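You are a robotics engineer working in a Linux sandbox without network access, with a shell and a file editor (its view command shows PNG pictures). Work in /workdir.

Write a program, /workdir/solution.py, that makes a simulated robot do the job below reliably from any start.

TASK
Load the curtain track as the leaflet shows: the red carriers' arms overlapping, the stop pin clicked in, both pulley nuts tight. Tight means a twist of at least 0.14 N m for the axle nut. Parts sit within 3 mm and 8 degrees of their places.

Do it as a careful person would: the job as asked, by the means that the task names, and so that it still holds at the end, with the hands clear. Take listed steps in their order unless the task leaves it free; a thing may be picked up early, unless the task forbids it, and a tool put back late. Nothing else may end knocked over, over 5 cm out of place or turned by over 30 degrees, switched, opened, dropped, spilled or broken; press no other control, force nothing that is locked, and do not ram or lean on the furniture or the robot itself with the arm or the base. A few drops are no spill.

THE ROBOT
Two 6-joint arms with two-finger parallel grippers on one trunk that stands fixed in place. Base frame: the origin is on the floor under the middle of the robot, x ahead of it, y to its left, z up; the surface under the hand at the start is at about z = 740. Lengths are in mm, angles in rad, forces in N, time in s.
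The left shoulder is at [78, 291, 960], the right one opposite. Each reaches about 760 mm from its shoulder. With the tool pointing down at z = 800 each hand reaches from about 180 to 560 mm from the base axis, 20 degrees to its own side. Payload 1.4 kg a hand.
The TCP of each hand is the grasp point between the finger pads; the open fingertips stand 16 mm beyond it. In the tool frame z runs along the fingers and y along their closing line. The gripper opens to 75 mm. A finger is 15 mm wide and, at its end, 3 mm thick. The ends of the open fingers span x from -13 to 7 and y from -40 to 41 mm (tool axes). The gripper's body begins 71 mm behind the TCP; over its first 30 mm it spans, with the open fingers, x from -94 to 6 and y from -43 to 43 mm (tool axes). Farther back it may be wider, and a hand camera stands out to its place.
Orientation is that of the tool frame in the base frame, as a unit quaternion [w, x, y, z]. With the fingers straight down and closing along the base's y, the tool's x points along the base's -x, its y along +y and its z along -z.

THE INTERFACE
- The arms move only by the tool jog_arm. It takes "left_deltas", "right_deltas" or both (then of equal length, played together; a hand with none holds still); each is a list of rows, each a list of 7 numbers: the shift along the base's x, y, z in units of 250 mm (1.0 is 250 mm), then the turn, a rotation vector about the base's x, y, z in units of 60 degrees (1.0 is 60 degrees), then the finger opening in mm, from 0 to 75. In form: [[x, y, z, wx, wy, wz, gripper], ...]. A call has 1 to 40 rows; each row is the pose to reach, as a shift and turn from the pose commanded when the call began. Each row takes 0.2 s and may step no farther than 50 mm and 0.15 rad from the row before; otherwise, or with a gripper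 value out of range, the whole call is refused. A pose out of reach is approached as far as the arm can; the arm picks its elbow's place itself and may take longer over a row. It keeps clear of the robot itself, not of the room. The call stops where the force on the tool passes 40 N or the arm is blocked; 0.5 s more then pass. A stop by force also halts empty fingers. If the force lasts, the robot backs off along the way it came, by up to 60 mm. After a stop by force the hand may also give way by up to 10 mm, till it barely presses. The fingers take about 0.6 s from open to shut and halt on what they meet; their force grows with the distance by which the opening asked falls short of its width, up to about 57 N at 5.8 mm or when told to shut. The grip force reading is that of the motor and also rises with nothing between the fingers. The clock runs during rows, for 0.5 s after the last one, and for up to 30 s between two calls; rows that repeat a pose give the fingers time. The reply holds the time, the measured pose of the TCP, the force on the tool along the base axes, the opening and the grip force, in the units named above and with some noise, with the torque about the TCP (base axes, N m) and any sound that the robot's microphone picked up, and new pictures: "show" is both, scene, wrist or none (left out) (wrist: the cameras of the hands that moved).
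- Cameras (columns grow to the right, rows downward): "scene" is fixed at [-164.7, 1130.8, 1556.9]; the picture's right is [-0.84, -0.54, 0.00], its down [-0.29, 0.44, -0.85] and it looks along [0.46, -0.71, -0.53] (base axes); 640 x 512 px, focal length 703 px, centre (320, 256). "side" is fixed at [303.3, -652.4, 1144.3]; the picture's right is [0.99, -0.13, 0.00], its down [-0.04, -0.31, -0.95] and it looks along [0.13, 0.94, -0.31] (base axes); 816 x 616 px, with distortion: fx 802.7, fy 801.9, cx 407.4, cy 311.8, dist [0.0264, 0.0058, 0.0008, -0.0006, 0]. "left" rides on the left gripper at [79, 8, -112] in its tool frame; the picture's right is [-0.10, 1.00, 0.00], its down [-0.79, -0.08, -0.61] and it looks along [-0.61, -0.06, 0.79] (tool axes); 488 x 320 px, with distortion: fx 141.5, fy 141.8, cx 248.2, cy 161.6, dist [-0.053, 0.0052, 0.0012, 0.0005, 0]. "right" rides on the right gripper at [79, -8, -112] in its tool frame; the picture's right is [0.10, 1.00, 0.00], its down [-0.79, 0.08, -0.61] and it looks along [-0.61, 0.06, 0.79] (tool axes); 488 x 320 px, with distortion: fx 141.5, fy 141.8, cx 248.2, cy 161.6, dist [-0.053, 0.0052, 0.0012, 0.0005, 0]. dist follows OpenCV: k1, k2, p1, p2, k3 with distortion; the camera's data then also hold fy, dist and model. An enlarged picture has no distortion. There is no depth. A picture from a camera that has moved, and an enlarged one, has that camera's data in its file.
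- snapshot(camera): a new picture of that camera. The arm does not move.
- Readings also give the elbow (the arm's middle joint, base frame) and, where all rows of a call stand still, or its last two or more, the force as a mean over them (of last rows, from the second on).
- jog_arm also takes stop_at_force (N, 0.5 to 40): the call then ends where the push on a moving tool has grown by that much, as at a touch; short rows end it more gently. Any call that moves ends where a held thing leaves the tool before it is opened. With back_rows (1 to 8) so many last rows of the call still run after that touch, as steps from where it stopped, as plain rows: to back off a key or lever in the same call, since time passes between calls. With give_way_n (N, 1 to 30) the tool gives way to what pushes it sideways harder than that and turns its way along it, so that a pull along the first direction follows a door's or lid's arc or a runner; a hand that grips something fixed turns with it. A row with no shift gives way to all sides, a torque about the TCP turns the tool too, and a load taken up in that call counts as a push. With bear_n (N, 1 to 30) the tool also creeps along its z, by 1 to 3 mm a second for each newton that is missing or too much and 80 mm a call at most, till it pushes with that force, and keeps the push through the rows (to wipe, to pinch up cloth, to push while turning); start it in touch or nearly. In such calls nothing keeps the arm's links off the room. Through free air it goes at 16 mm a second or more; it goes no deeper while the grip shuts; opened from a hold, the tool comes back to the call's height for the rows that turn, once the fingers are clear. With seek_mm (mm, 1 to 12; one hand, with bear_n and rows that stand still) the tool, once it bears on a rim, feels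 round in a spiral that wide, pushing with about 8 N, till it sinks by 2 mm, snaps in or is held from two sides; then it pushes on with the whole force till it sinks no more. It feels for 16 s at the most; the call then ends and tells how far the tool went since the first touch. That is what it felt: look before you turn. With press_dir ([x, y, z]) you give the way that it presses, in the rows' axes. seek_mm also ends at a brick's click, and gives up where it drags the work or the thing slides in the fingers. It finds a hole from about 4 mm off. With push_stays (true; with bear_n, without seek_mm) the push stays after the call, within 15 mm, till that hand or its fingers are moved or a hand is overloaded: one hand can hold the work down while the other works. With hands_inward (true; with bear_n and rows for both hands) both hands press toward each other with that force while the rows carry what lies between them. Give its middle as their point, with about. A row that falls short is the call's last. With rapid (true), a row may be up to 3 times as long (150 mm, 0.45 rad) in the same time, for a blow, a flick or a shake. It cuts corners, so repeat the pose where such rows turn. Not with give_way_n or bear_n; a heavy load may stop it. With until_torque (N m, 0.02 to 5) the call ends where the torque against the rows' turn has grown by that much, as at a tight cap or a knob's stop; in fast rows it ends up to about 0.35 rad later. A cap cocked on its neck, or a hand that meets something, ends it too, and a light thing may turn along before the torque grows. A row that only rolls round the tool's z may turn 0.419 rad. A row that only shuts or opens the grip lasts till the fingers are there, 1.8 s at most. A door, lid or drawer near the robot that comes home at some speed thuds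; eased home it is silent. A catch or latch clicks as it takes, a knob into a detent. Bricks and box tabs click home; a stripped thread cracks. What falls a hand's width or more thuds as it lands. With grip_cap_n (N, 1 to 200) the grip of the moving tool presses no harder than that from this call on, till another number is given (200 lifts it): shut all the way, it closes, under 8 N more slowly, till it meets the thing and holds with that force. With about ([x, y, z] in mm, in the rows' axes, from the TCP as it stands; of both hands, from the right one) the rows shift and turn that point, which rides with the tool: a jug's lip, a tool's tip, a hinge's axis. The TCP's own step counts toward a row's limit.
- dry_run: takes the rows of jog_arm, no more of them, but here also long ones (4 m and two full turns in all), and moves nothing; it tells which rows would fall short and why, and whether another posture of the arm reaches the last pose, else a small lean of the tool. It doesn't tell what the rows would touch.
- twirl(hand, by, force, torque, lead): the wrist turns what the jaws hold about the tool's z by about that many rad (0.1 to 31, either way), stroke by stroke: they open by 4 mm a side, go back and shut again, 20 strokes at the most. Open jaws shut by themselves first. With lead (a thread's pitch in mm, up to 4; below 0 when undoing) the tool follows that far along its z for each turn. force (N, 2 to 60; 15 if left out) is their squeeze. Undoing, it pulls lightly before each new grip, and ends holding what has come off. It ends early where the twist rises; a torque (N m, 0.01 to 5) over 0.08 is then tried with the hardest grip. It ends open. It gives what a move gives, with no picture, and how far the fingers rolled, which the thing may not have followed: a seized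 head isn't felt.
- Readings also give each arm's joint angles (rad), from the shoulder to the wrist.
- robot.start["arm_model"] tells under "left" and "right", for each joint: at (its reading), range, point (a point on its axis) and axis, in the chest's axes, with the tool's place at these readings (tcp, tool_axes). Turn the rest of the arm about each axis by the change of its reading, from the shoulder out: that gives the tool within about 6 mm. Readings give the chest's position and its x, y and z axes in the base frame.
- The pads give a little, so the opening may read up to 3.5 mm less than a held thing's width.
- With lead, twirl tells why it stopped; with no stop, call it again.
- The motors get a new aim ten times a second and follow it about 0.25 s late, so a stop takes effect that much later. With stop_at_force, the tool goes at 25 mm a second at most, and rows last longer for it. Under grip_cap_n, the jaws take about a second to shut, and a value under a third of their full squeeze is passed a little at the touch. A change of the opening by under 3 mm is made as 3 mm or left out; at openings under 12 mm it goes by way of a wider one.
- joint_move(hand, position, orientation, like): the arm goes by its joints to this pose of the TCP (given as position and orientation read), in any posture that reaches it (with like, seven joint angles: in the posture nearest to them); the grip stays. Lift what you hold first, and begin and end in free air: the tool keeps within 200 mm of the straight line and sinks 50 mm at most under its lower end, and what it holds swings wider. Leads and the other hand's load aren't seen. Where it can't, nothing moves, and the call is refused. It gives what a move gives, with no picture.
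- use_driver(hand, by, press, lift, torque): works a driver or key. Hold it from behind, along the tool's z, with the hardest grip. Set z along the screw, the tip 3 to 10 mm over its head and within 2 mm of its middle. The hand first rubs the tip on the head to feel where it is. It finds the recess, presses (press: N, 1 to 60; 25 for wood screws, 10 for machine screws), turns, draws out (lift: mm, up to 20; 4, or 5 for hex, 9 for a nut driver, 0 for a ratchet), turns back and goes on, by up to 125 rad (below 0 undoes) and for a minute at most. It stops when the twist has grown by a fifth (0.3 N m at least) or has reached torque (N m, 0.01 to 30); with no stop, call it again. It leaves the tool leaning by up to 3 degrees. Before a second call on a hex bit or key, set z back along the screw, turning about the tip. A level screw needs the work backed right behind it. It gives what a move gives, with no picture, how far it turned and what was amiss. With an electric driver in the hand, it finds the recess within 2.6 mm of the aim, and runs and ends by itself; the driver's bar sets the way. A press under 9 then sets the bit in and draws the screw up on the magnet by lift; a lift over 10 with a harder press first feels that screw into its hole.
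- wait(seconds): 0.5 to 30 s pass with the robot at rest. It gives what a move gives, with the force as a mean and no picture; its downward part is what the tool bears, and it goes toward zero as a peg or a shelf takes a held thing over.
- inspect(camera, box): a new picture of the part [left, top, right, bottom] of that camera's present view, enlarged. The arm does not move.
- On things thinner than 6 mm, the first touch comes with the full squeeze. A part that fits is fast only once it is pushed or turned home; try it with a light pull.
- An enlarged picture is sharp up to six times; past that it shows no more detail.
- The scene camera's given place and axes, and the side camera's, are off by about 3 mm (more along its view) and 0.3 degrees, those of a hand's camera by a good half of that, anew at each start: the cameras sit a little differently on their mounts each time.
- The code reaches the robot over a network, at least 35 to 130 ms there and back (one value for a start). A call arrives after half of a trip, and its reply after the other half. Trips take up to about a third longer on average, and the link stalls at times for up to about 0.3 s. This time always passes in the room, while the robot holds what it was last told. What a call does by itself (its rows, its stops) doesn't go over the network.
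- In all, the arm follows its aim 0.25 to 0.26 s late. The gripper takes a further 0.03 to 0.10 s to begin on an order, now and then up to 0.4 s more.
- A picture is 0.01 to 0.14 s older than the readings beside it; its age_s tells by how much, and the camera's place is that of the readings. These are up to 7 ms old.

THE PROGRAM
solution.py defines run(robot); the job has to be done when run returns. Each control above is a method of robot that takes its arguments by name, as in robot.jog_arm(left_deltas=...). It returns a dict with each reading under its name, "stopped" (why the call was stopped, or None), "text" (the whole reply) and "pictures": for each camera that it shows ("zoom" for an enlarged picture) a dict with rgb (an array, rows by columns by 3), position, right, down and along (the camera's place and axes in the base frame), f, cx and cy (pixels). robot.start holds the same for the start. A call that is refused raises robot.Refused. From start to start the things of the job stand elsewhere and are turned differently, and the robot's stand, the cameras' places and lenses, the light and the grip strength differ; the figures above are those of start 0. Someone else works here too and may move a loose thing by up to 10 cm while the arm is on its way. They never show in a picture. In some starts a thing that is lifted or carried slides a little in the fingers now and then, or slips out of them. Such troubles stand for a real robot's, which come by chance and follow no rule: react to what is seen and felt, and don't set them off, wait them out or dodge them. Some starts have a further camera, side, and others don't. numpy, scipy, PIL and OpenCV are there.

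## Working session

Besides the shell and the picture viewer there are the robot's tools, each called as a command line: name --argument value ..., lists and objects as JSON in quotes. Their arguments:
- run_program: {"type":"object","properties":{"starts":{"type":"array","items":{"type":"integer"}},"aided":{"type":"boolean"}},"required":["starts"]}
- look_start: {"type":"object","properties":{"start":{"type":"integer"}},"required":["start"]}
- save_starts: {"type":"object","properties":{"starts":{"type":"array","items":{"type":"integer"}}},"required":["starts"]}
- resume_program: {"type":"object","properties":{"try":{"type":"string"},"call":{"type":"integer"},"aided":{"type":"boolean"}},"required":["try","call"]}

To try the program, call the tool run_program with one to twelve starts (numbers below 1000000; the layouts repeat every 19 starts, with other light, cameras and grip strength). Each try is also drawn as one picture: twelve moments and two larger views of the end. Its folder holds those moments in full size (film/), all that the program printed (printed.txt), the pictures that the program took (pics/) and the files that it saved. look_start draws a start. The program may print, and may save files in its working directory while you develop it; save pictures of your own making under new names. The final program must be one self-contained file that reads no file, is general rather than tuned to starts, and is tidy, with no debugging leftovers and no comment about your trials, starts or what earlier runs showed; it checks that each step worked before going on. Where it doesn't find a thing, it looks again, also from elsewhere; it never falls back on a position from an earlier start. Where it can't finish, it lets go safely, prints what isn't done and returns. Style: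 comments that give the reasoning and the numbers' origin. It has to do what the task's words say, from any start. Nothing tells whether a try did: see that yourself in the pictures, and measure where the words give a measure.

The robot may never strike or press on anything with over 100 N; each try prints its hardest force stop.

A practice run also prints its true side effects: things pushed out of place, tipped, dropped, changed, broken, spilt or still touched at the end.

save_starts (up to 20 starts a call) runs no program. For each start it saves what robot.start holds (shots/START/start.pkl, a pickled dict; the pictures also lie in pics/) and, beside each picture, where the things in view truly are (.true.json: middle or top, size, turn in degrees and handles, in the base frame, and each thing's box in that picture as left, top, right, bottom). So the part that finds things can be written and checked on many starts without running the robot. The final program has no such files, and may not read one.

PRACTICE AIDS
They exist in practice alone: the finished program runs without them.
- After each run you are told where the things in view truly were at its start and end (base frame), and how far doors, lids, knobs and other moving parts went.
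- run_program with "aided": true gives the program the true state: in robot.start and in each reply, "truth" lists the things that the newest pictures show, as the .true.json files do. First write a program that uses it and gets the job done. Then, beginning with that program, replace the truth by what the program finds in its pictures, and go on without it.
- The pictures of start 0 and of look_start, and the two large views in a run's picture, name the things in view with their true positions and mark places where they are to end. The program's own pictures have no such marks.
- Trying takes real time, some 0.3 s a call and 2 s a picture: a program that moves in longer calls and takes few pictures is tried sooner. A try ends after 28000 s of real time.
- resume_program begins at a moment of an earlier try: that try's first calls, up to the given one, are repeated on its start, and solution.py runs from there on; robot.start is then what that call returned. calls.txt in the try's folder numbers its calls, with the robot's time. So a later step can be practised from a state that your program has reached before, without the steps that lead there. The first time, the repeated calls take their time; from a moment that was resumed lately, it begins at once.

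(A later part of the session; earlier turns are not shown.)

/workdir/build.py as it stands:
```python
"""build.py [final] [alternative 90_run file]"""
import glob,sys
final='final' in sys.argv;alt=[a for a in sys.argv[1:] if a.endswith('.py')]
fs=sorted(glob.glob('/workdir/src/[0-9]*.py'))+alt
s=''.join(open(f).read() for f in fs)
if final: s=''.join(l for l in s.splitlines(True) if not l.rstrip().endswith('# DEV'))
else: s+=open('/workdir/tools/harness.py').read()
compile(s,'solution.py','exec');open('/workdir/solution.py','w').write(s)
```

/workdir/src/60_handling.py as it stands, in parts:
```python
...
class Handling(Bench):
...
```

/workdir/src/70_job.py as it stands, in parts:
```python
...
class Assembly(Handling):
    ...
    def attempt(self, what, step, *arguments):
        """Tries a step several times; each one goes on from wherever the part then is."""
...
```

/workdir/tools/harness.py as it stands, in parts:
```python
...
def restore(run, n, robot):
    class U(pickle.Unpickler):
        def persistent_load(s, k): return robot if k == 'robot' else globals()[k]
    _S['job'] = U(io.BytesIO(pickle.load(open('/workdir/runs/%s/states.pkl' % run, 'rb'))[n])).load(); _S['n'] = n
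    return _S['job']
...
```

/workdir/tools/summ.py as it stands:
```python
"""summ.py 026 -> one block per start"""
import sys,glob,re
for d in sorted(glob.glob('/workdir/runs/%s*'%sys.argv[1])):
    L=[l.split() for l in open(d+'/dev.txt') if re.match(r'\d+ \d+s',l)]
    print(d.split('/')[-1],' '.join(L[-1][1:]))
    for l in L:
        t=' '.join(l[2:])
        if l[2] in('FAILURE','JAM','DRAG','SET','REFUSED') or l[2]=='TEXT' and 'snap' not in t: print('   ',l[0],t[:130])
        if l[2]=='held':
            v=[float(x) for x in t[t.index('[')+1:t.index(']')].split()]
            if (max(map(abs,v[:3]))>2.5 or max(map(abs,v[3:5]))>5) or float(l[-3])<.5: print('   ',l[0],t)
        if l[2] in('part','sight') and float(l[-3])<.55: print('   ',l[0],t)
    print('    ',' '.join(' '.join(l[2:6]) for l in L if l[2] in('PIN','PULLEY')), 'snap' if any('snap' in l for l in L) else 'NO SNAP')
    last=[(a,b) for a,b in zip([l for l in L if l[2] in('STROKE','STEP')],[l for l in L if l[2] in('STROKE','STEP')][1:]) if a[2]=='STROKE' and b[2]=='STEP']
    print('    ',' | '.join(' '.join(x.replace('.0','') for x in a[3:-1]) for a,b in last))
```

run_program --starts '[110,104,118,115,114,112,113,116,117,119,120,102]'

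```text
start 110: the program ran to its end; ended at 1621 s after 1343 calls; force stops 0; side effects: none; picture: runs/037_start110/film.png
truly, at the start (base frame, mm): curtain glider middle [377.0, 166.0, 767.0], turned -65.0 degrees; curtain glider middle [372.0, 78.0, 767.0], turned -96.0 degrees; curtain glider middle [399.0, -4.0, 767.0], turned -79.0 degrees; curtain glider middle [516.0, -127.0, 767.0], turned -77.0 degrees; master carrier middle [413.0, 257.0, 767.0], turned -89.0 degrees; master carrier middle [531.0, 227.0, 767.0], turned 88.0 degrees; curtain glider middle [432.0, 141.0, 767.0], turned -118.0 degrees; curtain glider middle [491.0, 50.0, 767.0], turned -80.0 degrees; curtain glider middle [557.0, -53.0, 767.0], turned -107.0 degrees; curtain glider middle [456.0, -10.0, 767.0], turned -68.0 degrees; cord pulley middle [518.0, 385.0, 747.0], turned -98.0 degrees; cord pulley middle [505.0, 504.0, 747.0], turned -59.0 degrees; stop pin middle [602.0, -130.0, 763.0], turned -90.0 degrees; axle nut middle [371.0, 337.0, 747.0], turned -146.0 degrees; axle nut middle [404.0, 536.0, 747.0], turned -163.0 degrees
truly, at the end (base frame, mm): curtain glider middle [577.0, 389.0, 808.0], turned -91.0 degrees; curtain glider middle [576.0, 328.0, 808.0], turned -89.0 degrees; curtain glider middle [577.0, 177.0, 808.0], turned -90.0 degrees; curtain glider middle [577.0, 84.0, 808.0], turned -91.0 degrees; master carrier middle [578.0, 247.0, 808.0], turned -91.0 degrees; master carrier middle [578.0, 226.0, 808.0], turned 89.0 degrees; curtain glider middle [577.0, 358.0, 808.0], turned -91.0 degrees; curtain glider middle [576.0, 297.0, 808.0], turned -90.0 degrees; curtain glider middle [577.0, 116.0, 808.0], turned -91.0 degrees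; curtain glider middle [577.0, 146.0, 808.0], turned -91.0 degrees; cord pulley middle [630.0, 85.0, 788.0], turned -96.0 degrees; cord pulley middle [630.0, 375.0, 788.0], turned -66.0 degrees; stop pin middle [577.0, 66.0, 793.0], turned -38.0 degrees; axle nut middle [629.0, 85.0, 803.0], turned 174.0 degrees; axle nut middle [629.0, 375.0, 803.0], turned 164.0 degrees
The curtain track is loaded.

start 104: the program ran to its end; ended at 1575 s after 1345 calls; force stops 0; side effects: none; picture: runs/037_start104/film.png
truly, at the start (base frame, mm): curtain glider middle [474.0, 198.0, 767.0], turned -73.0 degrees; curtain glider middle [523.0, 112.0, 767.0], turned -125.0 degrees; curtain glider middle [371.0, 110.0, 767.0], turned -63.0 degrees; curtain glider middle [486.0, -136.0, 767.0], turned -109.0 degrees; master carrier middle [399.0, 269.0, 767.0], turned -110.0 degrees; master carrier middle [605.0, 215.0, 767.0], turned 83.0 degrees; curtain glider middle [436.0, 135.0, 767.0], turned -91.0 degrees; curtain glider middle [420.0, 193.0, 767.0], turned -102.0 degrees; curtain glider middle [409.0, 13.0, 767.0], turned -81.0 degrees; curtain glider middle [528.0, 25.0, 767.0], turned -100.0 degrees; cord pulley middle [536.0, 425.0, 747.0], turned -83.0 degrees; cord pulley middle [514.0, 506.0, 747.0], turned -97.0 degrees; stop pin middle [602.0, -130.0, 763.0], turned -90.0 degrees; axle nut middle [429.0, 343.0, 747.0], turned -176.0 degrees; axle nut middle [383.0, 450.0, 747.0], turned -173.0 degrees
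truly, at the end (base frame, mm): curtain glider middle [577.0, 389.0, 808.0], turned -90.0 degrees; curtain glider middle [578.0, 296.0, 808.0], turned -90.0 degrees; curtain glider middle [577.0, 177.0, 808.0], turned -91.0 degrees; curtain glider middle [576.0, 84.0, 808.0], turned -90.0 degrees; master carrier middle [578.0, 247.0, 808.0], turned -90.0 degrees; master carrier middle [577.0, 227.0, 808.0], turned 89.0 degrees; curtain glider middle [577.0, 327.0, 808.0], turned -90.0 degrees; curtain glider middle [576.0, 358.0, 808.0], turned -90.0 degrees; curtain glider middle [577.0, 115.0, 808.0], turned -91.0 degrees; curtain glider middle [578.0, 146.0, 808.0], turned -90.0 degrees; cord pulley middle [630.0, 85.0, 788.0], turned -63.0 degrees; cord pulley middle [630.0, 375.0, 788.0], turned -102.0 degrees; stop pin middle [577.0, 66.0, 793.0], turned -39.0 degrees; axle nut middle [629.0, 85.0, 803.0], turned 166.0 degrees; axle nut middle [629.0, 375.0, 803.0], turned 170.0 degrees
The curtain track is loaded.

start 118: the program ran to its end; ended at 1828 s after 1523 calls; force stops 0; side effects: none; picture: runs/037_start118/film.png
truly, at the start (base frame, mm): curtain glider middle [418.0, 206.0, 767.0], turned -79.0 degrees; curtain glider middle [397.0, 80.0, 767.0], turned -70.0 degrees; curtain glider middle [393.0, -4.0, 767.0], turned -117.0 degrees; curtain glider middle [518.0, -4.0, 767.0], turned -74.0 degrees; master carrier middle [504.0, 393.0, 767.0], turned -78.0 degrees; master carrier middle [528.0, 203.0, 767.0], turned 69.0 degrees; curtain glider middle [493.0, 280.0, 767.0], turned -78.0 degrees; curtain glider middle [547.0, 87.0, 767.0], turned -58.0 degrees; curtain glider middle [470.0, -22.0, 767.0],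 turned -85.0 degrees; curtain glider middle [546.0, -145.0, 767.0], turned -112.0 degrees; cord pulley middle [617.0, 415.0, 747.0], turned -94.0 degrees; cord pulley middle [412.0, 496.0, 747.0], turned -53.0 degrees; stop pin middle [602.0, -130.0, 763.0], turned -90.0 degrees; axle nut middle [368.0, 352.0, 747.0], turned 179.0 degrees; axle nut middle [385.0, 408.0, 747.0], turned 177.0 degrees
truly, at the end (base frame, mm): curtain glider middle [577.0, 358.0, 808.0], turned -91.0 degrees; curtain glider middle [578.0, 297.0, 808.0], turned -90.0 degrees; curtain glider middle [578.0, 177.0, 808.0], turned -91.0 degrees; curtain glider middle [577.0, 146.0, 808.0], turned -90.0 degrees; master carrier middle [578.0, 247.0, 808.0], turned -91.0 degrees; master carrier middle [577.0, 226.0, 808.0], turned 89.0 degrees; curtain glider middle [576.0, 389.0, 808.0], turned -91.0 degrees; curtain glider middle [578.0, 327.0, 808.0], turned -91.0 degrees; curtain glider middle [577.0, 116.0, 808.0], turned -88.0 degrees; curtain glider middle [576.0, 84.0, 808.0], turned -90.0 degrees; cord pulley middle [630.0, 84.0, 788.0], turned -30.0 degrees; cord pulley middle [629.0, 375.0, 788.0], turned -59.0 degrees; stop pin middle [577.0, 66.0, 793.0], turned -33.0 degrees; axle nut middle [629.0, 85.0, 803.0], turned 146.0 degrees; axle nut middle [629.0, 375.0, 803.0], turned 152.0 degrees
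The curtain track is loaded.

start 115: the program ran to its end; ended at 1742 s after 1421 calls; force stops 0; side effects: none; picture: runs/037_start115/film.png
truly, at the start (base frame, mm): curtain glider middle [520.0, 177.0, 767.0], turned -106.0 degrees; curtain glider middle [375.0, 124.0, 767.0], turned -105.0 degrees; curtain glider middle [389.0, 55.0, 767.0], turned -76.0 degrees; curtain glider middle [408.0, -43.0, 767.0], turned -120.0 degrees; master carrier middle [375.0, 223.0, 767.0], turned -99.0 degrees; master carrier middle [540.0, 262.0, 767.0], turned 119.0 degrees; curtain glider middle [471.0, 140.0, 767.0], turned -72.0 degrees; curtain glider middle [552.0, 21.0, 767.0], turned -123.0 degrees; curtain glider middle [453.0, 19.0, 767.0], turned -102.0 degrees; curtain glider middle [506.0, -35.0, 767.0], turned -103.0 degrees; cord pulley middle [529.0, 397.0, 747.0], turned -100.0 degrees; cord pulley middle [534.0, 502.0, 747.0], turned -73.0 degrees; stop pin middle [602.0, -130.0, 763.0], turned -90.0 degrees; axle nut middle [406.0, 340.0, 747.0], turned -171.0 degrees; axle nut middle [421.0, 461.0, 747.0], turned 167.0 degrees
truly, at the end (base frame, mm): curtain glider middle [577.0, 388.0, 808.0], turned -91.0 degrees; curtain glider middle [577.0, 328.0, 808.0], turned -90.0 degrees; curtain glider middle [577.0, 297.0, 808.0], turned -90.0 degrees; curtain glider middle [578.0, 85.0, 808.0], turned -90.0 degrees; master carrier middle [577.0, 247.0, 808.0], turned -90.0 degrees; master carrier middle [578.0, 226.0, 808.0], turned 90.0 degrees; curtain glider middle [577.0, 358.0, 808.0], turned -89.0 degrees; curtain glider middle [577.0, 177.0, 808.0], turned -90.0 degrees; curtain glider middle [576.0, 147.0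, 808.0], turned -90.0 degrees; curtain glider middle [576.0, 116.0, 808.0], turned -90.0 degrees; cord pulley middle [629.0, 85.0, 788.0], turned -125.0 degrees; cord pulley middle [628.0, 375.0, 788.0], turned -30.0 degrees; stop pin middle [577.0, 66.0, 793.0], turned -29.0 degrees; axle nut middle [629.0, 85.0, 803.0], turned 178.0 degrees; axle nut middle [629.0, 375.0, 803.0], turned 156.0 degrees
runner 10 (a glider): the glider caught on the track's mouth
The curtain track is loaded.

start 114: the program ran to its end; ended at 1598 s after 1319 calls; force stops 0; side effects: none; picture: runs/037_start114/film.png
truly, at the start (base frame, mm): curtain glider middle [396.0, 128.0, 767.0], turned -94.0 degrees; curtain glider middle [530.0, 42.0, 767.0], turned -124.0 degrees; curtain glider middle [379.0, -7.0, 767.0], turned -107.0 degrees; curtain glider middle [425.0, -102.0, 767.0], turned -67.0 degrees; master carrier middle [389.0, 289.0, 767.0], turned -71.0 degrees; master carrier middle [488.0, 268.0, 767.0], turned 110.0 degrees; curtain glider middle [498.0, 176.0, 767.0], turned -58.0 degrees; curtain glider middle [444.0, 110.0, 767.0], turned -72.0 degrees; curtain glider middle [597.0, 22.0, 767.0], turned -90.0 degrees; curtain glider middle [531.0, -55.0, 767.0], turned -66.0 degrees; cord pulley middle [548.0, 445.0, 747.0], turned -102.0 degrees; cord pulley middle [548.0, 562.0, 747.0], turned -108.0 degrees; stop pin middle [602.0, -130.0, 763.0], turned -90.0 degrees; axle nut middle [418.0, 365.0, 747.0], turned -178.0 degrees; axle nut middle [383.0, 453.0, 747.0], turned -176.0 degrees
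truly, at the end (base frame, mm): curtain glider middle [576.0, 358.0, 808.0], turned -90.0 degrees; curtain glider middle [577.0, 297.0, 808.0], turned -89.0 degrees; curtain glider middle [577.0, 147.0, 808.0], turned -90.0 degrees; curtain glider middle [577.0, 84.0, 808.0], turned -87.0 degrees; master carrier middle [577.0, 247.0, 808.0], turned -90.0 degrees; master carrier middle [578.0, 227.0, 808.0], turned 90.0 degrees; curtain glider middle [576.0, 389.0, 808.0], turned -91.0 degrees; curtain glider middle [578.0, 328.0, 808.0], turned -90.0 degrees; curtain glider middle [577.0, 178.0, 808.0], turned -90.0 degrees; curtain glider middle [577.0, 116.0, 808.0], turned -89.0 degrees; cord pulley middle [630.0, 84.0, 788.0], turned -74.0 degrees; cord pulley middle [629.0, 375.0, 788.0], turned -123.0 degrees; stop pin middle [577.0, 66.0, 793.0], turned -33.0 degrees; axle nut middle [629.0, 85.0, 803.0], turned 155.0 degrees; axle nut middle [629.0, 375.0, 803.0], turned 158.0 degrees
The curtain track is loaded.

start 112: the program ran to its end; ended at 1630 s after 1416 calls; force stops 0; side effects: none; picture: runs/037_start112/film.png
truly, at the start (base frame, mm): curtain glider middle [380.0, 208.0, 767.0], turned -71.0 degrees; curtain glider middle [402.0, 105.0, 767.0], turned -95.0 degrees; curtain glider middle [388.0, 31.0, 767.0], turned -110.0 degrees; curtain glider middle [406.0, -82.0, 767.0], turned -84.0 degrees; master carrier middle [394.0, 285.0, 767.0], turned -93.0 degrees; master carrier middle [482.0, 286.0, 767.0], turned 115.0 degrees; curtain glider middle [455.0, 179.0, 767.0], turned -95.0 degrees; curtain glider middle [525.0, 153.0, 767.0], turned -97.0 degrees; curtain glider middle [572.0, 0.0, 767.0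], turned -109.0 degrees; curtain glider middle [469.0, -45.0, 767.0], turned -78.0 degrees; cord pulley middle [483.0, 448.0, 747.0], turned -52.0 degrees; cord pulley middle [451.0, 562.0, 747.0], turned -56.0 degrees; stop pin middle [602.0, -80.0, 763.0], turned -90.0 degrees; axle nut middle [372.0, 464.0, 747.0], turned 175.0 degrees; axle nut middle [388.0, 532.0, 747.0], turned -170.0 degrees
truly, at the end (base frame, mm): curtain glider middle [577.0, 439.0, 808.0], turned -90.0 degrees; curtain glider middle [576.0, 347.0, 808.0], turned -90.0 degrees; curtain glider middle [577.0, 228.0, 808.0], turned -90.0 degrees; curtain glider middle [576.0, 136.0, 808.0], turned -90.0 degrees; master carrier middle [577.0, 297.0, 808.0], turned -89.0 degrees; master carrier middle [578.0, 277.0, 808.0], turned 90.0 degrees; curtain glider middle [577.0, 408.0, 808.0], turned -90.0 degrees; curtain glider middle [576.0, 377.0, 808.0], turned -90.0 degrees; curtain glider middle [576.0, 198.0, 808.0], turned -90.0 degrees; curtain glider middle [577.0, 166.0, 808.0], turned -90.0 degrees; cord pulley middle [629.0, 135.0, 788.0], turned -38.0 degrees; cord pulley middle [629.0, 425.0, 788.0], turned -62.0 degrees; stop pin middle [577.0, 116.0, 794.0], turned -52.0 degrees; axle nut middle [629.0, 135.0, 803.0], turned 134.0 degrees; axle nut middle [629.0, 425.0, 803.0], turned 173.0 degrees
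stop pin: the pin did not pass the slot
The curtain track is loaded.

start 113: the program ran to its end; ended at 1574 s after 1343 calls; force stops 0; side effects: none; picture: runs/037_start113/film.png
truly, at the start (base frame, mm): curtain glider middle [506.0, 207.0, 767.0], turned -88.0 degrees; curtain glider middle [522.0, -27.0, 767.0], turned -110.0 degrees; curtain glider middle [405.0, 88.0, 767.0], turned -93.0 degrees; curtain glider middle [528.0, 53.0, 767.0], turned -86.0 degrees; master carrier middle [366.0, 257.0, 767.0], turned -93.0 degrees; master carrier middle [476.0, 278.0, 767.0], turned 67.0 degrees; curtain glider middle [460.0, 131.0, 767.0], turned -125.0 degrees; curtain glider middle [382.0, 165.0, 767.0], turned -97.0 degrees; curtain glider middle [450.0, 50.0, 767.0], turned -95.0 degrees; curtain glider middle [518.0, -118.0, 767.0], turned -94.0 degrees; cord pulley middle [484.0, 383.0, 747.0], turned -90.0 degrees; cord pulley middle [606.0, 534.0, 747.0], turned -59.0 degrees; stop pin middle [602.0, -130.0, 763.0], turned -90.0 degrees; axle nut middle [374.0, 353.0, 747.0], turned -157.0 degrees; axle nut middle [416.0, 408.0, 747.0], turned -179.0 degrees
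truly, at the end (base frame, mm): curtain glider middle [576.0, 389.0, 808.0], turned -90.0 degrees; curtain glider middle [576.0, 115.0, 808.0], turned -91.0 degrees; curtain glider middle [577.0, 297.0, 808.0], turned -90.0 degrees; curtain glider middle [577.0, 177.0, 808.0], turned -90.0 degrees; master carrier middle [577.0, 247.0, 808.0], turned -91.0 degrees; master carrier middle [577.0, 226.0, 808.0], turned 90.0 degrees; curtain glider middle [577.0, 328.0, 808.0], turned -90.0 degrees; curtain glider middle [576.0, 358.0, 808.0], turned -91.0 degrees; curtain glider middle [578.0, 146.0, 808.0], turned -90.0 degrees; curtain glider middle [577.0, 85.0, 808.0], turned -90.0 degrees; cord pulley middle [629.0, 86.0, 788.0], turned -103.0 degrees; cord pulley middle [629.0, 375.0, 788.0], turned -72.0 degrees; stop pin middle [577.0, 66.0, 793.0], turned -42.0 degrees; axle nut middle [629.0, 85.0, 803.0], turned 172.0 degrees; axle nut middle [629.0, 375.0, 803.0], turned 169.0 degrees
axle nut 1: a nut is no longer where it was
The curtain track is loaded.

start 116: the program ran to its end; ended at 1784 s after 1381 calls; force stops 0; side effects: none; picture: runs/037_start116/film.png
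truly, at the start (base frame, mm): curtain glider middle [429.0, 137.0, 767.0], turned -82.0 degrees; curtain glider middle [532.0, 101.0, 767.0], turned -109.0 degrees; curtain glider middle [381.0, 26.0, 767.0], turned -105.0 degrees; curtain glider middle [448.0, -150.0, 767.0], turned -112.0 degrees; master carrier middle [396.0, 274.0, 767.0], turned -98.0 degrees; master carrier middle [493.0, 264.0, 767.0], turned 90.0 degrees; curtain glider middle [508.0, 161.0, 767.0], turned -95.0 degrees; curtain glider middle [549.0, 18.0, 767.0], turned -79.0 degrees; curtain glider middle [456.0, -13.0, 767.0], turned -84.0 degrees; curtain glider middle [564.0, -76.0, 767.0], turned -109.0 degrees; cord pulley middle [565.0, 432.0, 747.0], turned -79.0 degrees; cord pulley middle [491.0, 412.0, 747.0], turned -68.0 degrees; stop pin middle [602.0, -130.0, 763.0], turned -90.0 degrees; axle nut middle [385.0, 395.0, 747.0], turned 164.0 degrees; axle nut middle [375.0, 471.0, 747.0], turned -161.0 degrees
truly, at the end (base frame, mm): curtain glider middle [576.0, 358.0, 808.0], turned -90.0 degrees; curtain glider middle [577.0, 327.0, 808.0], turned -91.0 degrees; curtain glider middle [577.0, 297.0, 808.0], turned -90.0 degrees; curtain glider middle [577.0, 84.0, 808.0], turned 89.0 degrees; master carrier middle [578.0, 247.0, 808.0], turned -90.0 degrees; master carrier middle [578.0, 226.0, 808.0], turned 88.0 degrees; curtain glider middle [576.0, 389.0, 808.0], turned -91.0 degrees; curtain glider middle [577.0, 177.0, 808.0], turned -91.0 degrees; curtain glider middle [576.0, 146.0, 808.0], turned -91.0 degrees; curtain glider middle [577.0, 115.0, 808.0], turned -90.0 degrees; cord pulley middle [629.0, 375.0, 788.0], turned -7.0 degrees; cord pulley middle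 [630.0, 85.0, 788.0], turned -76.0 degrees; stop pin middle [577.0, 66.0, 793.0], turned -38.0 degrees; axle nut middle [629.0, 85.0, 803.0], turned 131.0 degrees; axle nut middle [629.0, 375.0, 803.0], turned 175.0 degrees
runner 10 (a glider): the left arm was stopped: stopped in row 6 (left hand): the held thing left the tool; the commanded pose is now the measured one
The curtain track is loaded.

start 117: the program ran to its end; ended at 1744 s after 1493 calls; force stops 0; side effects: none; picture: runs/037_start117/film.png
truly, at the start (base frame, mm): curtain glider middle [475.0, 214.0, 767.0], turned -82.0 degrees; curtain glider middle [531.0, 34.0, 767.0], turned -77.0 degrees; curtain glider middle [412.0, 0.0, 767.0], turned -106.0 degrees; curtain glider middle [514.0, -125.0, 767.0], turned -118.0 degrees; master carrier middle [415.0, 245.0, 767.0], turned -115.0 degrees; master carrier middle [536.0, 208.0, 767.0], turned 98.0 degrees; curtain glider middle [495.0, 124.0, 767.0], turned -88.0 degrees; curtain glider middle [408.0, 171.0, 767.0], turned -58.0 degrees; curtain glider middle [525.0, -22.0, 767.0], turned -119.0 degrees; curtain glider middle [433.0, 58.0, 767.0], turned -128.0 degrees; cord pulley middle [572.0, 436.0, 747.0], turned -96.0 degrees; cord pulley middle [463.0, 514.0, 747.0], turned -84.0 degrees; stop pin middle [602.0, -130.0, 763.0], turned -90.0 degrees; axle nut middle [376.0, 344.0, 747.0], turned -156.0 degrees; axle nut middle [405.0, 405.0, 747.0], turned -153.0 degrees
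truly, at the end (base frame, mm): curtain glider middle [577.0, 389.0, 808.0], turned -90.0 degrees; curtain glider middle [576.0, 177.0, 808.0], turned -90.0 degrees; curtain glider middle [577.0, 146.0, 808.0], turned -90.0 degrees; curtain glider middle [576.0, 85.0, 808.0], turned -90.0 degrees; master carrier middle [578.0, 247.0, 808.0], turned -91.0 degrees; master carrier middle [578.0, 226.0, 808.0], turned 88.0 degrees; curtain glider middle [577.0, 328.0, 808.0], turned -91.0 degrees; curtain glider middle [576.0, 359.0, 808.0], turned -90.0 degrees; curtain glider middle [577.0, 115.0, 808.0], turned -90.0 degrees; curtain glider middle [578.0, 296.0, 808.0], turned -90.0 degrees; cord pulley middle [630.0, 85.0, 788.0], turned -14.0 degrees; cord pulley middle [629.0, 375.0, 788.0], turned -107.0 degrees; stop pin middle [577.0, 66.0, 793.0], turned -42.0 degrees; axle nut middle [629.0, 85.0, 803.0], turned -176.0 degrees; axle nut middle [629.0, 375.0, 803.0], turned -166.0 degrees
The curtain track is loaded.

start 119: the program ran to its end; ended at 1722 s after 1421 calls; force stops 0; side effects: none; picture: runs/037_start119/film.png
truly, at the start (base frame, mm): curtain glider middle [413.0, 160.0, 767.0], turned -105.0 degrees; curtain glider middle [362.0, 52.0, 767.0], turned -93.0 degrees; curtain glider middle [535.0, 50.0, 767.0], turned -73.0 degrees; curtain glider middle [454.0, -145.0, 767.0], turned -110.0 degrees; master carrier middle [405.0, 241.0, 767.0], turned -66.0 degrees; master carrier middle [516.0, 256.0, 767.0], turned 63.0 degrees; curtain glider middle [490.0, 142.0, 767.0], turned -101.0 degrees; curtain glider middle [449.0, 69.0, 767.0], turned -78.0 degrees; curtain glider middle [588.0, -48.0, 767.0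], turned -79.0 degrees; curtain glider middle [463.0, 17.0, 767.0], turned -95.0 degrees; cord pulley middle [519.0, 374.0, 747.0], turned -110.0 degrees; cord pulley middle [582.0, 515.0, 747.0], turned -72.0 degrees; stop pin middle [602.0, -130.0, 763.0], turned -90.0 degrees; axle nut middle [422.0, 394.0, 747.0], turned -155.0 degrees; axle nut middle [371.0, 454.0, 747.0], turned 148.0 degrees
truly, at the end (base frame, mm): curtain glider middle [578.0, 388.0, 808.0], turned -90.0 degrees; curtain glider middle [577.0, 297.0, 808.0], turned -90.0 degrees; curtain glider middle [577.0, 177.0, 808.0], turned -89.0 degrees; curtain glider middle [577.0, 85.0, 808.0], turned -91.0 degrees; master carrier middle [577.0, 248.0, 808.0], turned -90.0 degrees; master carrier middle [577.0, 228.0, 808.0], turned 90.0 degrees; curtain glider middle [576.0, 358.0, 808.0], turned -90.0 degrees; curtain glider middle [577.0, 328.0, 808.0], turned -90.0 degrees; curtain glider middle [577.0, 116.0, 808.0], turned -91.0 degrees; curtain glider middle [578.0, 146.0, 808.0], turned -91.0 degrees; cord pulley middle [630.0, 85.0, 788.0], turned -105.0 degrees; cord pulley middle [629.0, 375.0, 788.0], turned -86.0 degrees; stop pin middle [577.0, 66.0, 793.0], turned -34.0 degrees; axle nut middle [629.0, 85.0, 803.0], turned -178.0 degrees; axle nut middle [629.0, 375.0, 803.0], turned 123.0 degrees
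runner 9 (a glider): the glider caught on the track's mouth
The curtain track is loaded.

start 120: the program ran to its end; ended at 1649 s after 1424 calls; force stops 0; side effects: none; picture: runs/037_start120/film.png
truly, at the start (base frame, mm): curtain glider middle [530.0, 226.0, 767.0], turned -87.0 degrees; curtain glider middle [422.0, 53.0, 767.0], turned -105.0 degrees; curtain glider middle [415.0, -14.0, 767.0], turned -81.0 degrees; curtain glider middle [421.0, -115.0, 767.0], turned -68.0 degrees; master carrier middle [476.0, 401.0, 767.0], turned -71.0 degrees; master carrier middle [402.0, 238.0, 767.0], turned 72.0 degrees; curtain glider middle [430.0, 130.0, 767.0], turned -113.0 degrees; curtain glider middle [489.0, 168.0, 767.0], turned -104.0 degrees; curtain glider middle [518.0, 81.0, 767.0], turned -88.0 degrees; curtain glider middle [522.0, -30.0, 767.0], turned -102.0 degrees; cord pulley middle [556.0, 454.0, 747.0], turned -54.0 degrees; cord pulley middle [436.0, 518.0, 747.0], turned -67.0 degrees; stop pin middle [602.0, -130.0, 763.0], turned -90.0 degrees; axle nut middle [384.0, 368.0, 747.0], turned 174.0 degrees; axle nut middle [387.0, 454.0, 747.0], turned 151.0 degrees
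truly, at the end (base frame, mm): curtain glider middle [576.0, 389.0, 808.0], turned -90.0 degrees; curtain glider middle [576.0, 177.0, 808.0], turned -91.0 degrees; curtain glider middle [577.0, 146.0, 808.0], turned -90.0 degrees; curtain glider middle [576.0, 85.0, 808.0], turned -90.0 degrees; master carrier middle [578.0, 247.0, 808.0], turned -90.0 degrees; master carrier middle [577.0, 226.0, 808.0], turned 89.0 degrees; curtain glider middle [577.0, 327.0, 808.0], turned -90.0 degrees; curtain glider middle [576.0, 359.0, 808.0], turned -89.0 degrees; curtain glider middle [577.0, 296.0, 808.0], turned -90.0 degrees; curtain glider middle [578.0, 115.0, 808.0], turned -90.0 degrees; cord pulley middle [629.0, 85.0, 788.0], turned -12.0 degrees; cord pulley middle [629.0, 375.0, 788.0], turned -89.0 degrees; stop pin middle [577.0, 66.0, 793.0], turned -34.0 degrees; axle nut middle [629.0, 85.0, 803.0], turned 145.0 degrees; axle nut middle [629.0, 375.0, 803.0], turned 135.0 degrees
runner 6 (a carrier): the left arm was stopped: stopped in row 6 (left hand): the held thing left the tool; the commanded pose is now the measured one
The curtain track is loaded.

start 102: the program ran to its end; ended at 1640 s after 1314 calls; force stops 0; side effects: none; picture: runs/037_start102/film.png
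truly, at the start (base frame, mm): curtain glider middle [414.0, 141.0, 767.0], turned -109.0 degrees; curtain glider middle [367.0, 59.0, 767.0], turned -86.0 degrees; curtain glider middle [528.0, 19.0, 767.0], turned -118.0 degrees; curtain glider middle [466.0, -156.0, 767.0], turned -72.0 degrees; master carrier middle [533.0, 238.0, 767.0], turned -122.0 degrees; master carrier middle [430.0, 247.0, 767.0], turned 92.0 degrees; curtain glider middle [508.0, 158.0, 767.0], turned -67.0 degrees; curtain glider middle [419.0, 74.0, 767.0], turned -91.0 degrees; curtain glider middle [491.0, 74.0, 767.0], turned -66.0 degrees; curtain glider middle [564.0, -60.0, 767.0], turned -60.0 degrees; cord pulley middle [510.0, 388.0, 747.0], turned -82.0 degrees; cord pulley middle [497.0, 530.0, 747.0], turned -73.0 degrees; stop pin middle [602.0, -130.0, 763.0], turned -90.0 degrees; axle nut middle [424.0, 370.0, 747.0], turned -152.0 degrees; axle nut middle [400.0, 424.0, 747.0], turned 171.0 degrees
truly, at the end (base frame, mm): curtain glider middle [576.0, 358.0, 808.0], turned -90.0 degrees; curtain glider middle [578.0, 178.0, 808.0], turned -89.0 degrees; curtain glider middle [577.0, 146.0, 808.0], turned -90.0 degrees; curtain glider middle [576.0, 85.0, 808.0], turned -91.0 degrees; master carrier middle [577.0, 247.0, 808.0], turned -91.0 degrees; master carrier middle [577.0, 227.0, 808.0], turned 90.0 degrees; curtain glider middle [577.0, 389.0, 808.0], turned -92.0 degrees; curtain glider middle [577.0, 297.0, 808.0], turned -91.0 degrees; curtain glider middle [578.0, 328.0, 808.0], turned -90.0 degrees; curtain glider middle [578.0, 115.0, 808.0], turned -91.0 degrees; cord pulley middle [629.0, 85.0, 788.0], turned -98.0 degrees; cord pulley middle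 [629.0, 375.0, 788.0], turned -95.0 degrees; stop pin middle [577.0, 66.0, 793.0], turned -38.0 degrees; axle nut middle [629.0, 85.0, 803.0], turned 178.0 degrees; axle nut middle [629.0, 375.0, 803.0], turned 148.0 degrees
The curtain track is loaded.
```

```bash
cd /workdir && cp -r src /tmp/src_037 && python tools/summ.py 037 | cut -c1-190; cat tools/seg.sh
```

```text
037_start102 1640s END real 2230 cpu 318
    162 JAM
    494 SET DOWN [509.7 -7.8 740.0] -179.70 0.00 [0.6 0.9 1.3 0.5 1.8 0.6]
    557 SET DOWN [484.7 -7.9 740.0] 0.30 0.00 [0.6 0.8 1.5 0.5 1.8 0.6]
     PIN [-0.1 21.1 32.9] PULLEY [52.0 330.5 39.6] PULLEY [51.8 39.6 39.7] snap
     [3 6 7 12 19 19 20 43 18 26] | [15 9 19 19 27 30]
037_start104 1575s END real 2157 cpu 304
    324 SET DOWN [504.6 199.3 740.0] -179.59 0.00 [0.2 0.6 1.8 0.3 1.7 0.1]
     PIN [0.2 20.9 33.0] PULLEY [52.0 330.3 39.5] PULLEY [52.1 40.5 39.8] snap
     [3 3 -1 2 10 18 20 27 28] | [5 4 4 7 9 15 13 21 20 42 30]
037_start110 1621s END real 2224 cpu 316
    544 SET DOWN [495.7 -9.5 740.0] 179.75 0.00 [0.6 0.9 1.3 0.5 1.8 0.6]
    1032 sight left [-0.4 -3.7 2.3 -0.1 0.1 -0.2] 0.28 465 #447
     PIN [0.1 21.0 33.1] PULLEY [52.0 330.1 39.3] PULLEY [52.0 40.1 39.6] snap
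     [-1 4 3 6 5 12 15 20 23 27 41] | [14 20 33 40]
037_start112 1630s END real 2257 cpu 315
    128 JAM
    649 FAILURE the pin did not pass the slot
     PIN [0.2 21.1 33.7] PULLEY [51.9 330.5 39.6] PULLEY [51.9 39.8 39.8] snap
     [17 10 17 41 34] | [33 28]
037_start113 1574s END real 2198 cpu 304
    44 held [-0.1 3.2 -0.5 4.0 -0.2 -0.5] 0.80 196 #16
    110 held [-0.1 3.2 -1.3 4.1 -0.1 -0.4] 0.81 198 #48
    455 JAM
    788 part [24.9 -12.9 0.7 0.1 0.3 1.6] 0.23 116 #364
    788 FAILURE a nut is no longer where it was
    1068 sight left [0.2 -3.9 2.1 -0.1 -0.0 -0.1] 0.31 460 #453
     PIN [-0.1 21.0 32.9] PULLEY [52.0 330.0 39.5] PULLEY [51.8 39.5 39.7] snap
     [1 4 2 5 5 5 13 13 16 23 36 27] | [8 3 6 6 7 17 21 22 25 39 30]
037_start114 1598s END real 2202 cpu 306
    133 JAM
    1009 sight left [-0.6 -3.9 1.2 0.2 -0.2 0.1] 0.36 456 #445
     PIN [0.1 21.0 32.9] PULLEY [52.0 330.5 39.5] PULLEY [51.8 39.5 39.8] snap
     [2 1 4 7 9 7 9 18 19 23 30 38] | [2 7 6 4 12 16 17 22 16 18 19 37 26]
037_start115 1742s END real 2326 cpu 322
    432 SET DOWN [501.4 62.7 740.0] -179.83 0.00 [0.5 0.8 1.4 0.5 1.8 0.5]
    653 FAILURE the glider caught on the track's mouth
    927 sight left [-0.5 -2.2 4.8 0.2 0.2 -0.2] 0.44 503 #411
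    927 sight left [-0.6 -2.2 4.7 0.2 0.3 -0.3] 0.44 502 #412
     PIN [-0.1 21.1 32.9] PULLEY [52.0 330.5 39.6] PULLEY [52.0 40.0 39.5] snap
     [5 3 3 10 18 11 21 25 20 13 33 46] | [19 22 11 13 26 27]
037_start116 1784s END real 2504 cpu 428
    192 JAM
    538 TEXT stopped in row 6 (left hand): the held thing left the tool; the commanded pose is now the measured one
    539 FAILURE the left arm was stopped: stopped in row 6 (left hand): the held thing left the tool; the commanded pose is now the measur
    587 SET DOWN [445.9 -10.8 740.0] -160.17 0.00 [0.3 1.1 1.3 0.8 0.7 1.5]
    610 held [0.1 2.6 -0.5 3.2 -0.1 0.2] 0.80 195 #279
    1067 sight left [3.4 -4.4 0.7 -0.2 0.1 -0.7] 0.30 473 #455
     PIN [0.2 21.1 33.0] PULLEY [52.0 330.0 39.5] PULLEY [51.8 39.5 39.7] snap
     [5 8 6 3 10 13 18 23 27 34] | [-2 1 5 11 14 21 21 8 21 18 47 40]
037_start117 1744s END real 2306 cpu 307
    45 held [-0.2 -3.8 -0.7 -4.9 -0.3 0.4] 0.79 195 #16
    147 held [-0.1 3.6 -0.6 4.5 -0.0 -0.3] 0.81 194 #52
     PIN [0.0 21.1 32.9] PULLEY [52.0 330.5 39.6] PULLEY [51.8 39.4 40.0] snap
     [7 6 2 1 12 11 14 21 22 30 37] | [47 37]
037_start118 1828s END real 2439 cpu 375
    118 JAM
    622 SET DOWN [499.7 -20.3 740.0] 179.89 0.00 [0.6 0.9 1.3 0.5 1.8 0.6]
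    850 DRAG left [-4.0 4.0 24.8] [5.0 -5.0 -7.1] [0.0 30.7 0.0]
    878 SET DOWN [500.5 429.7 740.0] 45.65 0.00 [-0.4 0.7 2.2 -0.4 1.3 -0.2]
     PIN [0.0 21.0 32.9] PULLEY [52.0 330.2 39.7] PULLEY [52.0 39.9 39.8] snap
     [6 0 6 11 13 21 24 24 31 22 10 31] | [46 27]
037_start119 1722s END real 2293 cpu 307
    272 held [-0.2 3.2 -0.6 4.1 0.5 -0.1] 0.74 295 #132
    503 SET DOWN [500.5 -16.4 740.0] 0.16 0.00 [0.7 0.8 1.4 0.4 1.9 0.6]
    565 FAILURE the glider caught on the track's mouth
     PIN [0.1 21.1 32.9] PULLEY [52.0 329.8 39.4] PULLEY [51.9 39.8 39.9] snap
     [1 8 4 1 10 13 15 4 15 24 23 36 30] | [8 7 5 3 6 8 17 16 17 27 40]
037_start120 1649s END real 2270 cpu 317
    60 JAM
    75 JAM
    352 TEXT stopped in row 6 (left hand): the held thing left the tool; the commanded pose is now the measured one
    353 FAILURE the left arm was stopped: stopped in row 6 (left hand): the held thing left the tool; the commanded pose is now the measur
    451 held [0.0 3.6 -0.3 4.5 -0.2 0.1] 0.80 194 #206
    455 held [0.2 3.6 -0.6 4.7 0.0 0.2] 0.75 186 #208
    613 held [-0.0 -2.9 -0.2 -3.6 0.2 0.5] 0.79 197 #282
    654 sight right [-0.1 -0.1 0.9 -0.1 0.0 0.1] 0.54 202 #303
     PIN [0.0 21.1 32.9] PULLEY [52.0 330.5 39.6] PULLEY [52.0 40.1 40.0] snap
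     [5 8 2 7 12 10 14 20 26 38] | [19 32 36]
#!/bin/bash
# seg.sh 026_55 from to [exclude]
awk -v a=$2 -v b=$3 '$1>=a && $1<=b' /workdir/runs/${1/_/_start}/dev.txt | grep -v "${4:-sight\|held}" | cut -d' ' -f1,3- | cut -c1-100
```

```bash
cd /workdir && tools/seg.sh 037_115 632 680; echo; tools/seg.sh 037_119 545 590
```

```text
637   aim 7 [2.8 -1.4 2.3] [0.3 -1.2 1.6] 
639 AT [3.2 -21.3 40.7] [-0.1 0.3] 0.73 
647   aim 7 [2.1 -2.2 1.6] [0.2 -0.7 0.2] 
649 AT [2.2 -21.7 40.7] [0.1 -0.1] -0.49 
650   move 8 [1.3 -8.6 3.2] [-1.5 -1.4 1.5] 
652 AT [1.2 -9.3 40.7] [-0.2 1.4] -0.43 
653   move 4 [-0.4 -0.5 0.6] [-1.5 -0.1 0.4] 
653 FAILURE the glider caught on the track's mouth 
655   fingers 0 19.20 
658 AT [-0.3 -19.3 41.3] [0.4 0.0] -0.36 
659   move 3 [0.2 -0.2 -2.2] [-0.3 0.6 -1.5] 
660   move 4 [-0.4 0.5 0.7] [1.5 -0.7 1.8] 
662 AT [0.2 -19.6 55.8] [-0.2 0.0] 0.11 
663   move 3 [-1.0 1.0 -0.8] [-0.5 -0.2 -0.2] 
663   aim 0 [-1.0 1.1 -0.9] [-0.5 -0.2 -0.2] 
665 AT [-1.3 -18.6 44.5] [0.1 -0.1] 0.02 
666   move 3 [1.1 -0.2 2.7] [0.0 -0.1 0.4] 
674   aim 7 [2.4 -0.8 2.2] [1.2 -0.5 0.8] 
676 AT [1.9 -21.4 40.7] [0.0 -0.0] -0.73 

549   aim 7 [3.5 -0.6 2.2] [-2.0 1.2 2.0] 
551 AT [3.2 -20.9 40.7] [0.0 0.1] 0.77 
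559   aim 7 [4.4 -1.4 2.4] [-0.7 -0.5 3.0] 
561 AT [3.9 -21.7 40.7] [0.0 0.0] -0.04 
562   move 8 [1.9 -13.8 3.2] [0.9 -1.9 -0.7] 
564 AT [2.9 -15.1 41.2] [-0.7 2.4] -0.96 
565   move 4 [0.0 0.7 0.8] [1.2 -1.6 -0.9] 
565 FAILURE the glider caught on the track's mouth 
567   fingers 0 19.20 
570 AT [-0.4 -18.2 40.8] [0.0 -0.1] 0.26 
571   move 3 [-0.5 0.5 -1.8] [1.3 -1.6 -0.6] 
572   move 4 [-0.2 0.5 -0.8] [0.7 -0.8 -0.5] 
574 AT [0.5 -19.4 53.6] [0.0 0.0] 0.34 
575   move 3 [-0.4 1.3 0.7] [-1.0 1.5 0.0] 
575   aim 0 [-0.5 1.5 0.7] [-1.0 1.5 0.0] 
577 AT [-0.8 -18.4 46.0] [0.1 -0.1] 0.18 
578   move 3 [0.1 1.0 2.8] [-1.0 1.4 0.0] 
578   aim 0 [0.1 0.9 2.8] [-1.0 1.4 0.0] 
580 AT [-0.0 -20.5 41.2] [0.0 2.2] 0.34 
581   move 7 [1.0 -5.8 3.2] [1.6 -1.4 1.1] 
583 AT [1.0 -5.7 40.8] [-0.2 1.3] -0.36 
584   move 3 [-0.2 2.1 -0.5] [2.4 -2.1 0.7] 
586 AT [0.1 16.0 40.7] [0.1 -1.3] -0.14 
587   move 6 [-0.9 -0.2 -0.7] [1.8 -0.9 0.2] 
589 AT [-0.9 55.2 40.7] [-0.2 -0.7] -0.27 
590   move 4 [-0.2 -0.5 -1.5] [-1.2 1.2 1.2] 
```

```bash
cd /workdir && tools/seg.sh 037_118 845 875 "sight\|held\|move" | head -30; grep -n "STEP" runs/035_start102/dev.txt | tail -6; tools/seg.sh 035_102 750 765 | head -20; sed -n 846,853p runs/037_start118/calls.txt | cut -c1-100
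```

```text
848 part [-0.0 0.2 -0.3 0.1 -0.0 0.0] 0.71 90 #378
848 PULLEY [52.0 330.2 39.7] 
848 STEP pulley 2 
850 DRAG left [-4.0 4.0 24.8] [5.0 -5.0 -7.1] [0.0 30.7 0.0] 
854 part [-0.4 1.3 -0.4 -0.1 0.1 0.2] 0.72 247 #380
857   aim 2 [-0.5 0.4 -0.4] [0.1 0.1 0.2] 
861   fingers 64.00 64.30 
863 part [1.3 0.2 -0.4 0.0 0.1 -2.0] 0.84 153 #382
863 TAKE left pulley [620.9 432.4 739.7] -2.50 0.26 9.00 4.42 
867 part [0.6 -1.2 -0.8 -0.0 0.2 -1.1] 0.86 216 #384
870   aim 2 [0.3 0.9 -1.1] [-1.7 -0.3 -0.4] 
873 part [-0.2 2.2 0.0 0.2 -0.2 0.3] 0.77 347 #385
874   aim 1 [-0.3 -0.7 0.9] [0.4 0.3 -0.8] 
875   fingers 0 44.70 
857:619 679s STEP stop pin 
931:684 741s STEP runners' places behind the pin 
974:718 774s STEP pulley 1 
1012:751 812s STEP pulley 2 
1127:912 1053s STEP clearing the left hand 
1129:915 1058s STEP clearing the right hand 
751 part [-0.0 0.4 -0.6 0.1 0.1 0.0] 0.73 83 #356
751 PULLEY [52.0 330.4 39.4] 
751 STEP pulley 2 
753 TAKE left pulley [519.9 395.1 740.0] -2.12 5.98 16.00 6.00 
754   move 3 [1.5 0.2 -1.2] [-0.4 -0.1 -0.1] 
755   move 9 [0.1 -1.2 -1.1] [-0.1 0.5 0.6] 
757 part [26.2 -0.3 0.1 0.0 0.0 -1.4] 0.10 220 #358
757 FAILURE a pulley is no longer where it was 
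760   move 3 [0.4 -0.4 1.7] [1.2 0.2 -0.9] 
761   move 10 [-0.9 -0.2 2.5] [-0.2 0.2 0.0] 
762   move 10 [-0.5 -0.3 -0.0] [-3.2 -1.6 -1.1] 
765   move 18 [2.1 -0.0 -0.8] [-0.8 -0.5 -0.6] 
846 861.7 s jog_arm
847 861.8 s snapshot
848 861.9 s inspect
849 863.8 s joint_move
850 864.6 s joint_move
851 895.0 s jog_arm
852 898.3 s jog_arm
853 898.4 s snapshot
```

```bash
cd /workdir && cat > /tmp/r5.py <<'EOF'

def run(robot):
    job = restore("037_start118", 848, robot)
    for p in job.parts: p.shape = p.kind.shape
    old = Handling.touches
    Handling.touches = lambda s, p: [t for t in old(s, p) if not t[1]]
    job.attempt("pulley", job.fit_pulley, 40.0)
    for arm in job.arms: job.attempt("x", job.leave, arm)
EOF
python build.py /tmp/r5.py
```

```text
(no output)
```

resume_program --try "037_start118" --call 848

```text
start 118: the program ran to its end; ended at 1087 s after 102 calls; force stops 0; side effects: none; picture: runs/038_start118/film.png
truly, at the start (base frame, mm): curtain glider middle [418.0, 206.0, 767.0], turned -79.0 degrees; curtain glider middle [397.0, 80.0, 767.0], turned -70.0 degrees; curtain glider middle [393.0, -4.0, 767.0], turned -117.0 degrees; curtain glider middle [518.0, -4.0, 767.0], turned -74.0 degrees; master carrier middle [504.0, 393.0, 767.0], turned -78.0 degrees; master carrier middle [528.0, 203.0, 767.0], turned 69.0 degrees; curtain glider middle [493.0, 280.0, 767.0], turned -78.0 degrees; curtain glider middle [547.0, 87.0, 767.0], turned -58.0 degrees; curtain glider middle [470.0, -22.0, 767.0], turned -85.0 degrees; curtain glider middle [546.0, -145.0, 767.0], turned -112.0 degrees; cord pulley middle [617.0, 415.0, 747.0], turned -94.0 degrees; cord pulley middle [412.0, 496.0, 747.0], turned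 -53.0 degrees; stop pin middle [602.0, -130.0, 763.0], turned -90.0 degrees; axle nut middle [368.0, 352.0, 747.0], turned 179.0 degrees; axle nut middle [385.0, 408.0, 747.0], turned 177.0 degrees
truly, at the end (base frame, mm): curtain glider middle [577.0, 358.0, 808.0], turned -91.0 degrees; curtain glider middle [578.0, 297.0, 808.0], turned -90.0 degrees; curtain glider middle [578.0, 177.0, 808.0], turned -91.0 degrees; curtain glider middle [577.0, 146.0, 808.0], turned -90.0 degrees; master carrier middle [578.0, 247.0, 808.0], turned -91.0 degrees; master carrier middle [577.0, 226.0, 808.0], turned 89.0 degrees; curtain glider middle [576.0, 389.0, 808.0], turned -91.0 degrees; curtain glider middle [578.0, 327.0, 808.0], turned -91.0 degrees; curtain glider middle [577.0, 115.0, 808.0], turned -90.0 degrees; curtain glider middle [576.0, 85.0, 808.0], turned -89.0 degrees; cord pulley middle [628.0, 85.0, 788.0], turned -80.0 degrees; cord pulley middle [629.0, 375.0, 788.0], turned -78.0 degrees; stop pin middle [577.0, 66.0, 793.0], turned -33.0 degrees; axle nut middle [368.0, 352.0, 747.0], turned 179.0 degrees; axle nut middle [385.0, 408.0, 747.0], turned 177.0 degrees
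pulley: the left arm cannot follow its path
```

```bash
cd /workdir && tools/seg.sh 038_118 845 960 "sight\|held" | head -70
```

```text
848 STEP pulley 
850 DRAG left [-18.4 19.3 28.8] [6.1 -3.5 -7.1] [15.3 26.6 0.0] 
851   move 2 [-0.9 0.0 -2.9] [0.2 0.4 -1.1] 
852   move 9 [-1.0 -3.7 -3.3] [-2.9 -0.6 -0.2] 
854 part [-0.7 1.0 -0.6 -0.0 0.2 -3.4] 0.76 240 #2
855   move 14 [-0.5 0.6 -1.8] [0.4 0.1 -1.3] 
855   aim 0 [-0.5 0.6 -1.8] [0.4 0.1 -1.3] 
856   move 3 [-3.1 1.4 -2.4] [-0.7 0.1 -0.2] 
857   move 10 [-12.6 -8.9 -14.3] [-2.7 -0.9 1.0] 
858   move 5 [0.4 -0.2 -2.4] [-0.6 -0.6 -0.8] 
859   fingers 64.00 64.30 
861 part [2.6 -15.5 -0.2 0.0 0.1 1.1] 0.86 156 #4
861 DRAG left [-18.4 19.3 28.9] [6.1 -3.5 -7.1] [15.3 26.6 0.0] 
862   move 4 [2.3 0.6 2.1] [3.7 1.5 -0.3] 
863   move 5 [-0.5 -1.1 -1.8] [1.0 1.0 0.9] 
865 part [0.5 -0.9 -0.3 -0.1 0.0 0.8] 0.77 238 #6
866   move 14 [-1.1 0.3 -2.0] [1.8 0.3 -0.7] 
867   aim 1 [-0.9 -0.0 -1.2] [0.6 0.3 -0.5] 
868   move 3 [-4.7 1.1 -6.1] [-0.6 0.1 0.8] 
869   move 10 [-12.6 -8.2 -13.4] [-2.0 -1.4 1.6] 
870   move 5 [0.4 -0.4 -0.7] [-0.9 -0.8 -0.2] 
871   fingers 64.00 63.80 
873 part [2.1 -16.8 -0.2 0.0 0.1 -0.0] 0.85 154 #8
873 DRAG left [-17.5 20.5 28.9] [5.0 -5.0 -7.1] [0.0 30.7 0.0] 
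874   move 4 [2.8 0.6 2.2] [2.2 0.9 0.2] 
875   move 7 [-0.6 -3.0 -5.3] [-0.6 -0.6 0.1] 
877 part [0.8 -1.2 -0.2 0.0 -0.1 -2.4] 0.78 245 #10
878   move 13 [-1.1 -1.0 -1.3] [2.2 1.1 -0.5] 
878   aim 0 [-1.2 -1.1 -1.3] [2.2 1.1 -0.5] 
879   move 3 [-3.2 -0.3 -1.1] [-1.7 -0.9 0.7] 
880   move 9 [-5.2 -3.8 -9.5] [-1.8 -1.4 1.1] 
881   move 5 [0.1 -0.5 -1.6] [-1.1 -2.1 -0.7] 
882   fingers 64.00 63.90 
884 part [9.1 -1.5 -0.1 0.0 0.0 0.8] 0.83 155 #12
884 TAKE left pulley [632.1 427.0 739.4] -3.69 -1.59 9.00 2.08 
885   move 4 [0.5 0.7 -0.8] [1.0 0.3 0.3] 
886   move 6 [-3.3 0.1 2.1] [0.3 1.1 0.2] 
888 part [0.1 -0.6 -0.3 0.0 0.1 -2.0] 0.92 219 #14
889   move 2 [-2.4 -0.3 0.9] [0.3 -0.5 -0.3] 
891   aim 2 [-1.0 -0.6 -2.5] [1.5 0.7 -0.4] 
892   move 4 [2.8 1.1 1.3] [1.4 0.9 -1.0] 
894 part [-1.1 0.3 2.6 -0.0 -0.4 0.1] 0.77 350 #15
895   aim 1 [0.6 1.8 0.5] [1.8 1.1 -0.7] 
896   fingers 0 44.70 
896 FAILURE the left arm cannot follow its path 
898   fingers 0 44.70 
901 AT [52.2 389.2 0.1] [-0.2 -0.0] -5.57 
901 SET DOWN [500.5 429.7 740.0] 45.55 0.00 [-0.4 0.7 2.2 -0.5 1.3 -0.2] 
902   move 6 [-0.9 1.2 -1.1] [-1.2 -0.3 -1.2] 
903   move 12 [-4.2 -0.3 0.4] [0.8 -0.2 1.7] 
905 AT [-84.5 389.9 20.4] [0.6 0.1] 45.08 
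907   aim 2 [-1.7 0.1 -1.0] [0.0 -0.5 -0.3] 
908   move 5 [0.0 1.0 1.5] [-1.4 -0.1 1.0] 
909   fingers 64.00 63.80 
910   move 5 [0.1 -0.0 -0.2] [-0.3 0.3 -2.0] 
910 TAKE left pulley [500.6 430.8 740.0] 45.62 5.98 16.00 6.00 
911   move 3 [1.5 0.7 2.1] [1.5 -0.2 -0.7] 
912   move 7 [-2.3 0.4 -2.5] [0.1 0.5 0.6] 
914 part [-0.5 -0.3 -0.4 0.0 0.1 -1.6] 0.86 212 #20
915   move 2 [-1.4 -0.2 -1.8] [-1.6 0.0 0.8] 
916   move 4 [-1.5 -0.9 -2.2] [0.2 1.7 1.9] 
918 part [-0.0 -0.9 -0.0 0.3 0.2 0.6] 0.79 329 #22
920   aim 2 [-0.6 -0.1 -0.4] [0.4 1.3 -0.1] 
921   fingers 0 46.10 
922   move 6 [-0.6 0.2 1.1] [-1.2 -0.4 -0.3] 
924 AT [-81.0 390.1 70.2] [0.3 -0.1] 44.62 
925   move 12 [-1.0 1.0 -3.2] [-0.6 0.4 0.1] 
926   move 4 [-1.9 -0.5 -0.9] [0.5 0.6 -1.2] 
927   move 8 [-2.8 -0.0 -0.7] [0.1 0.8 0.9] 
929 AT [50.2 38.8 80.5] [0.3 -0.3] 9.93 
```

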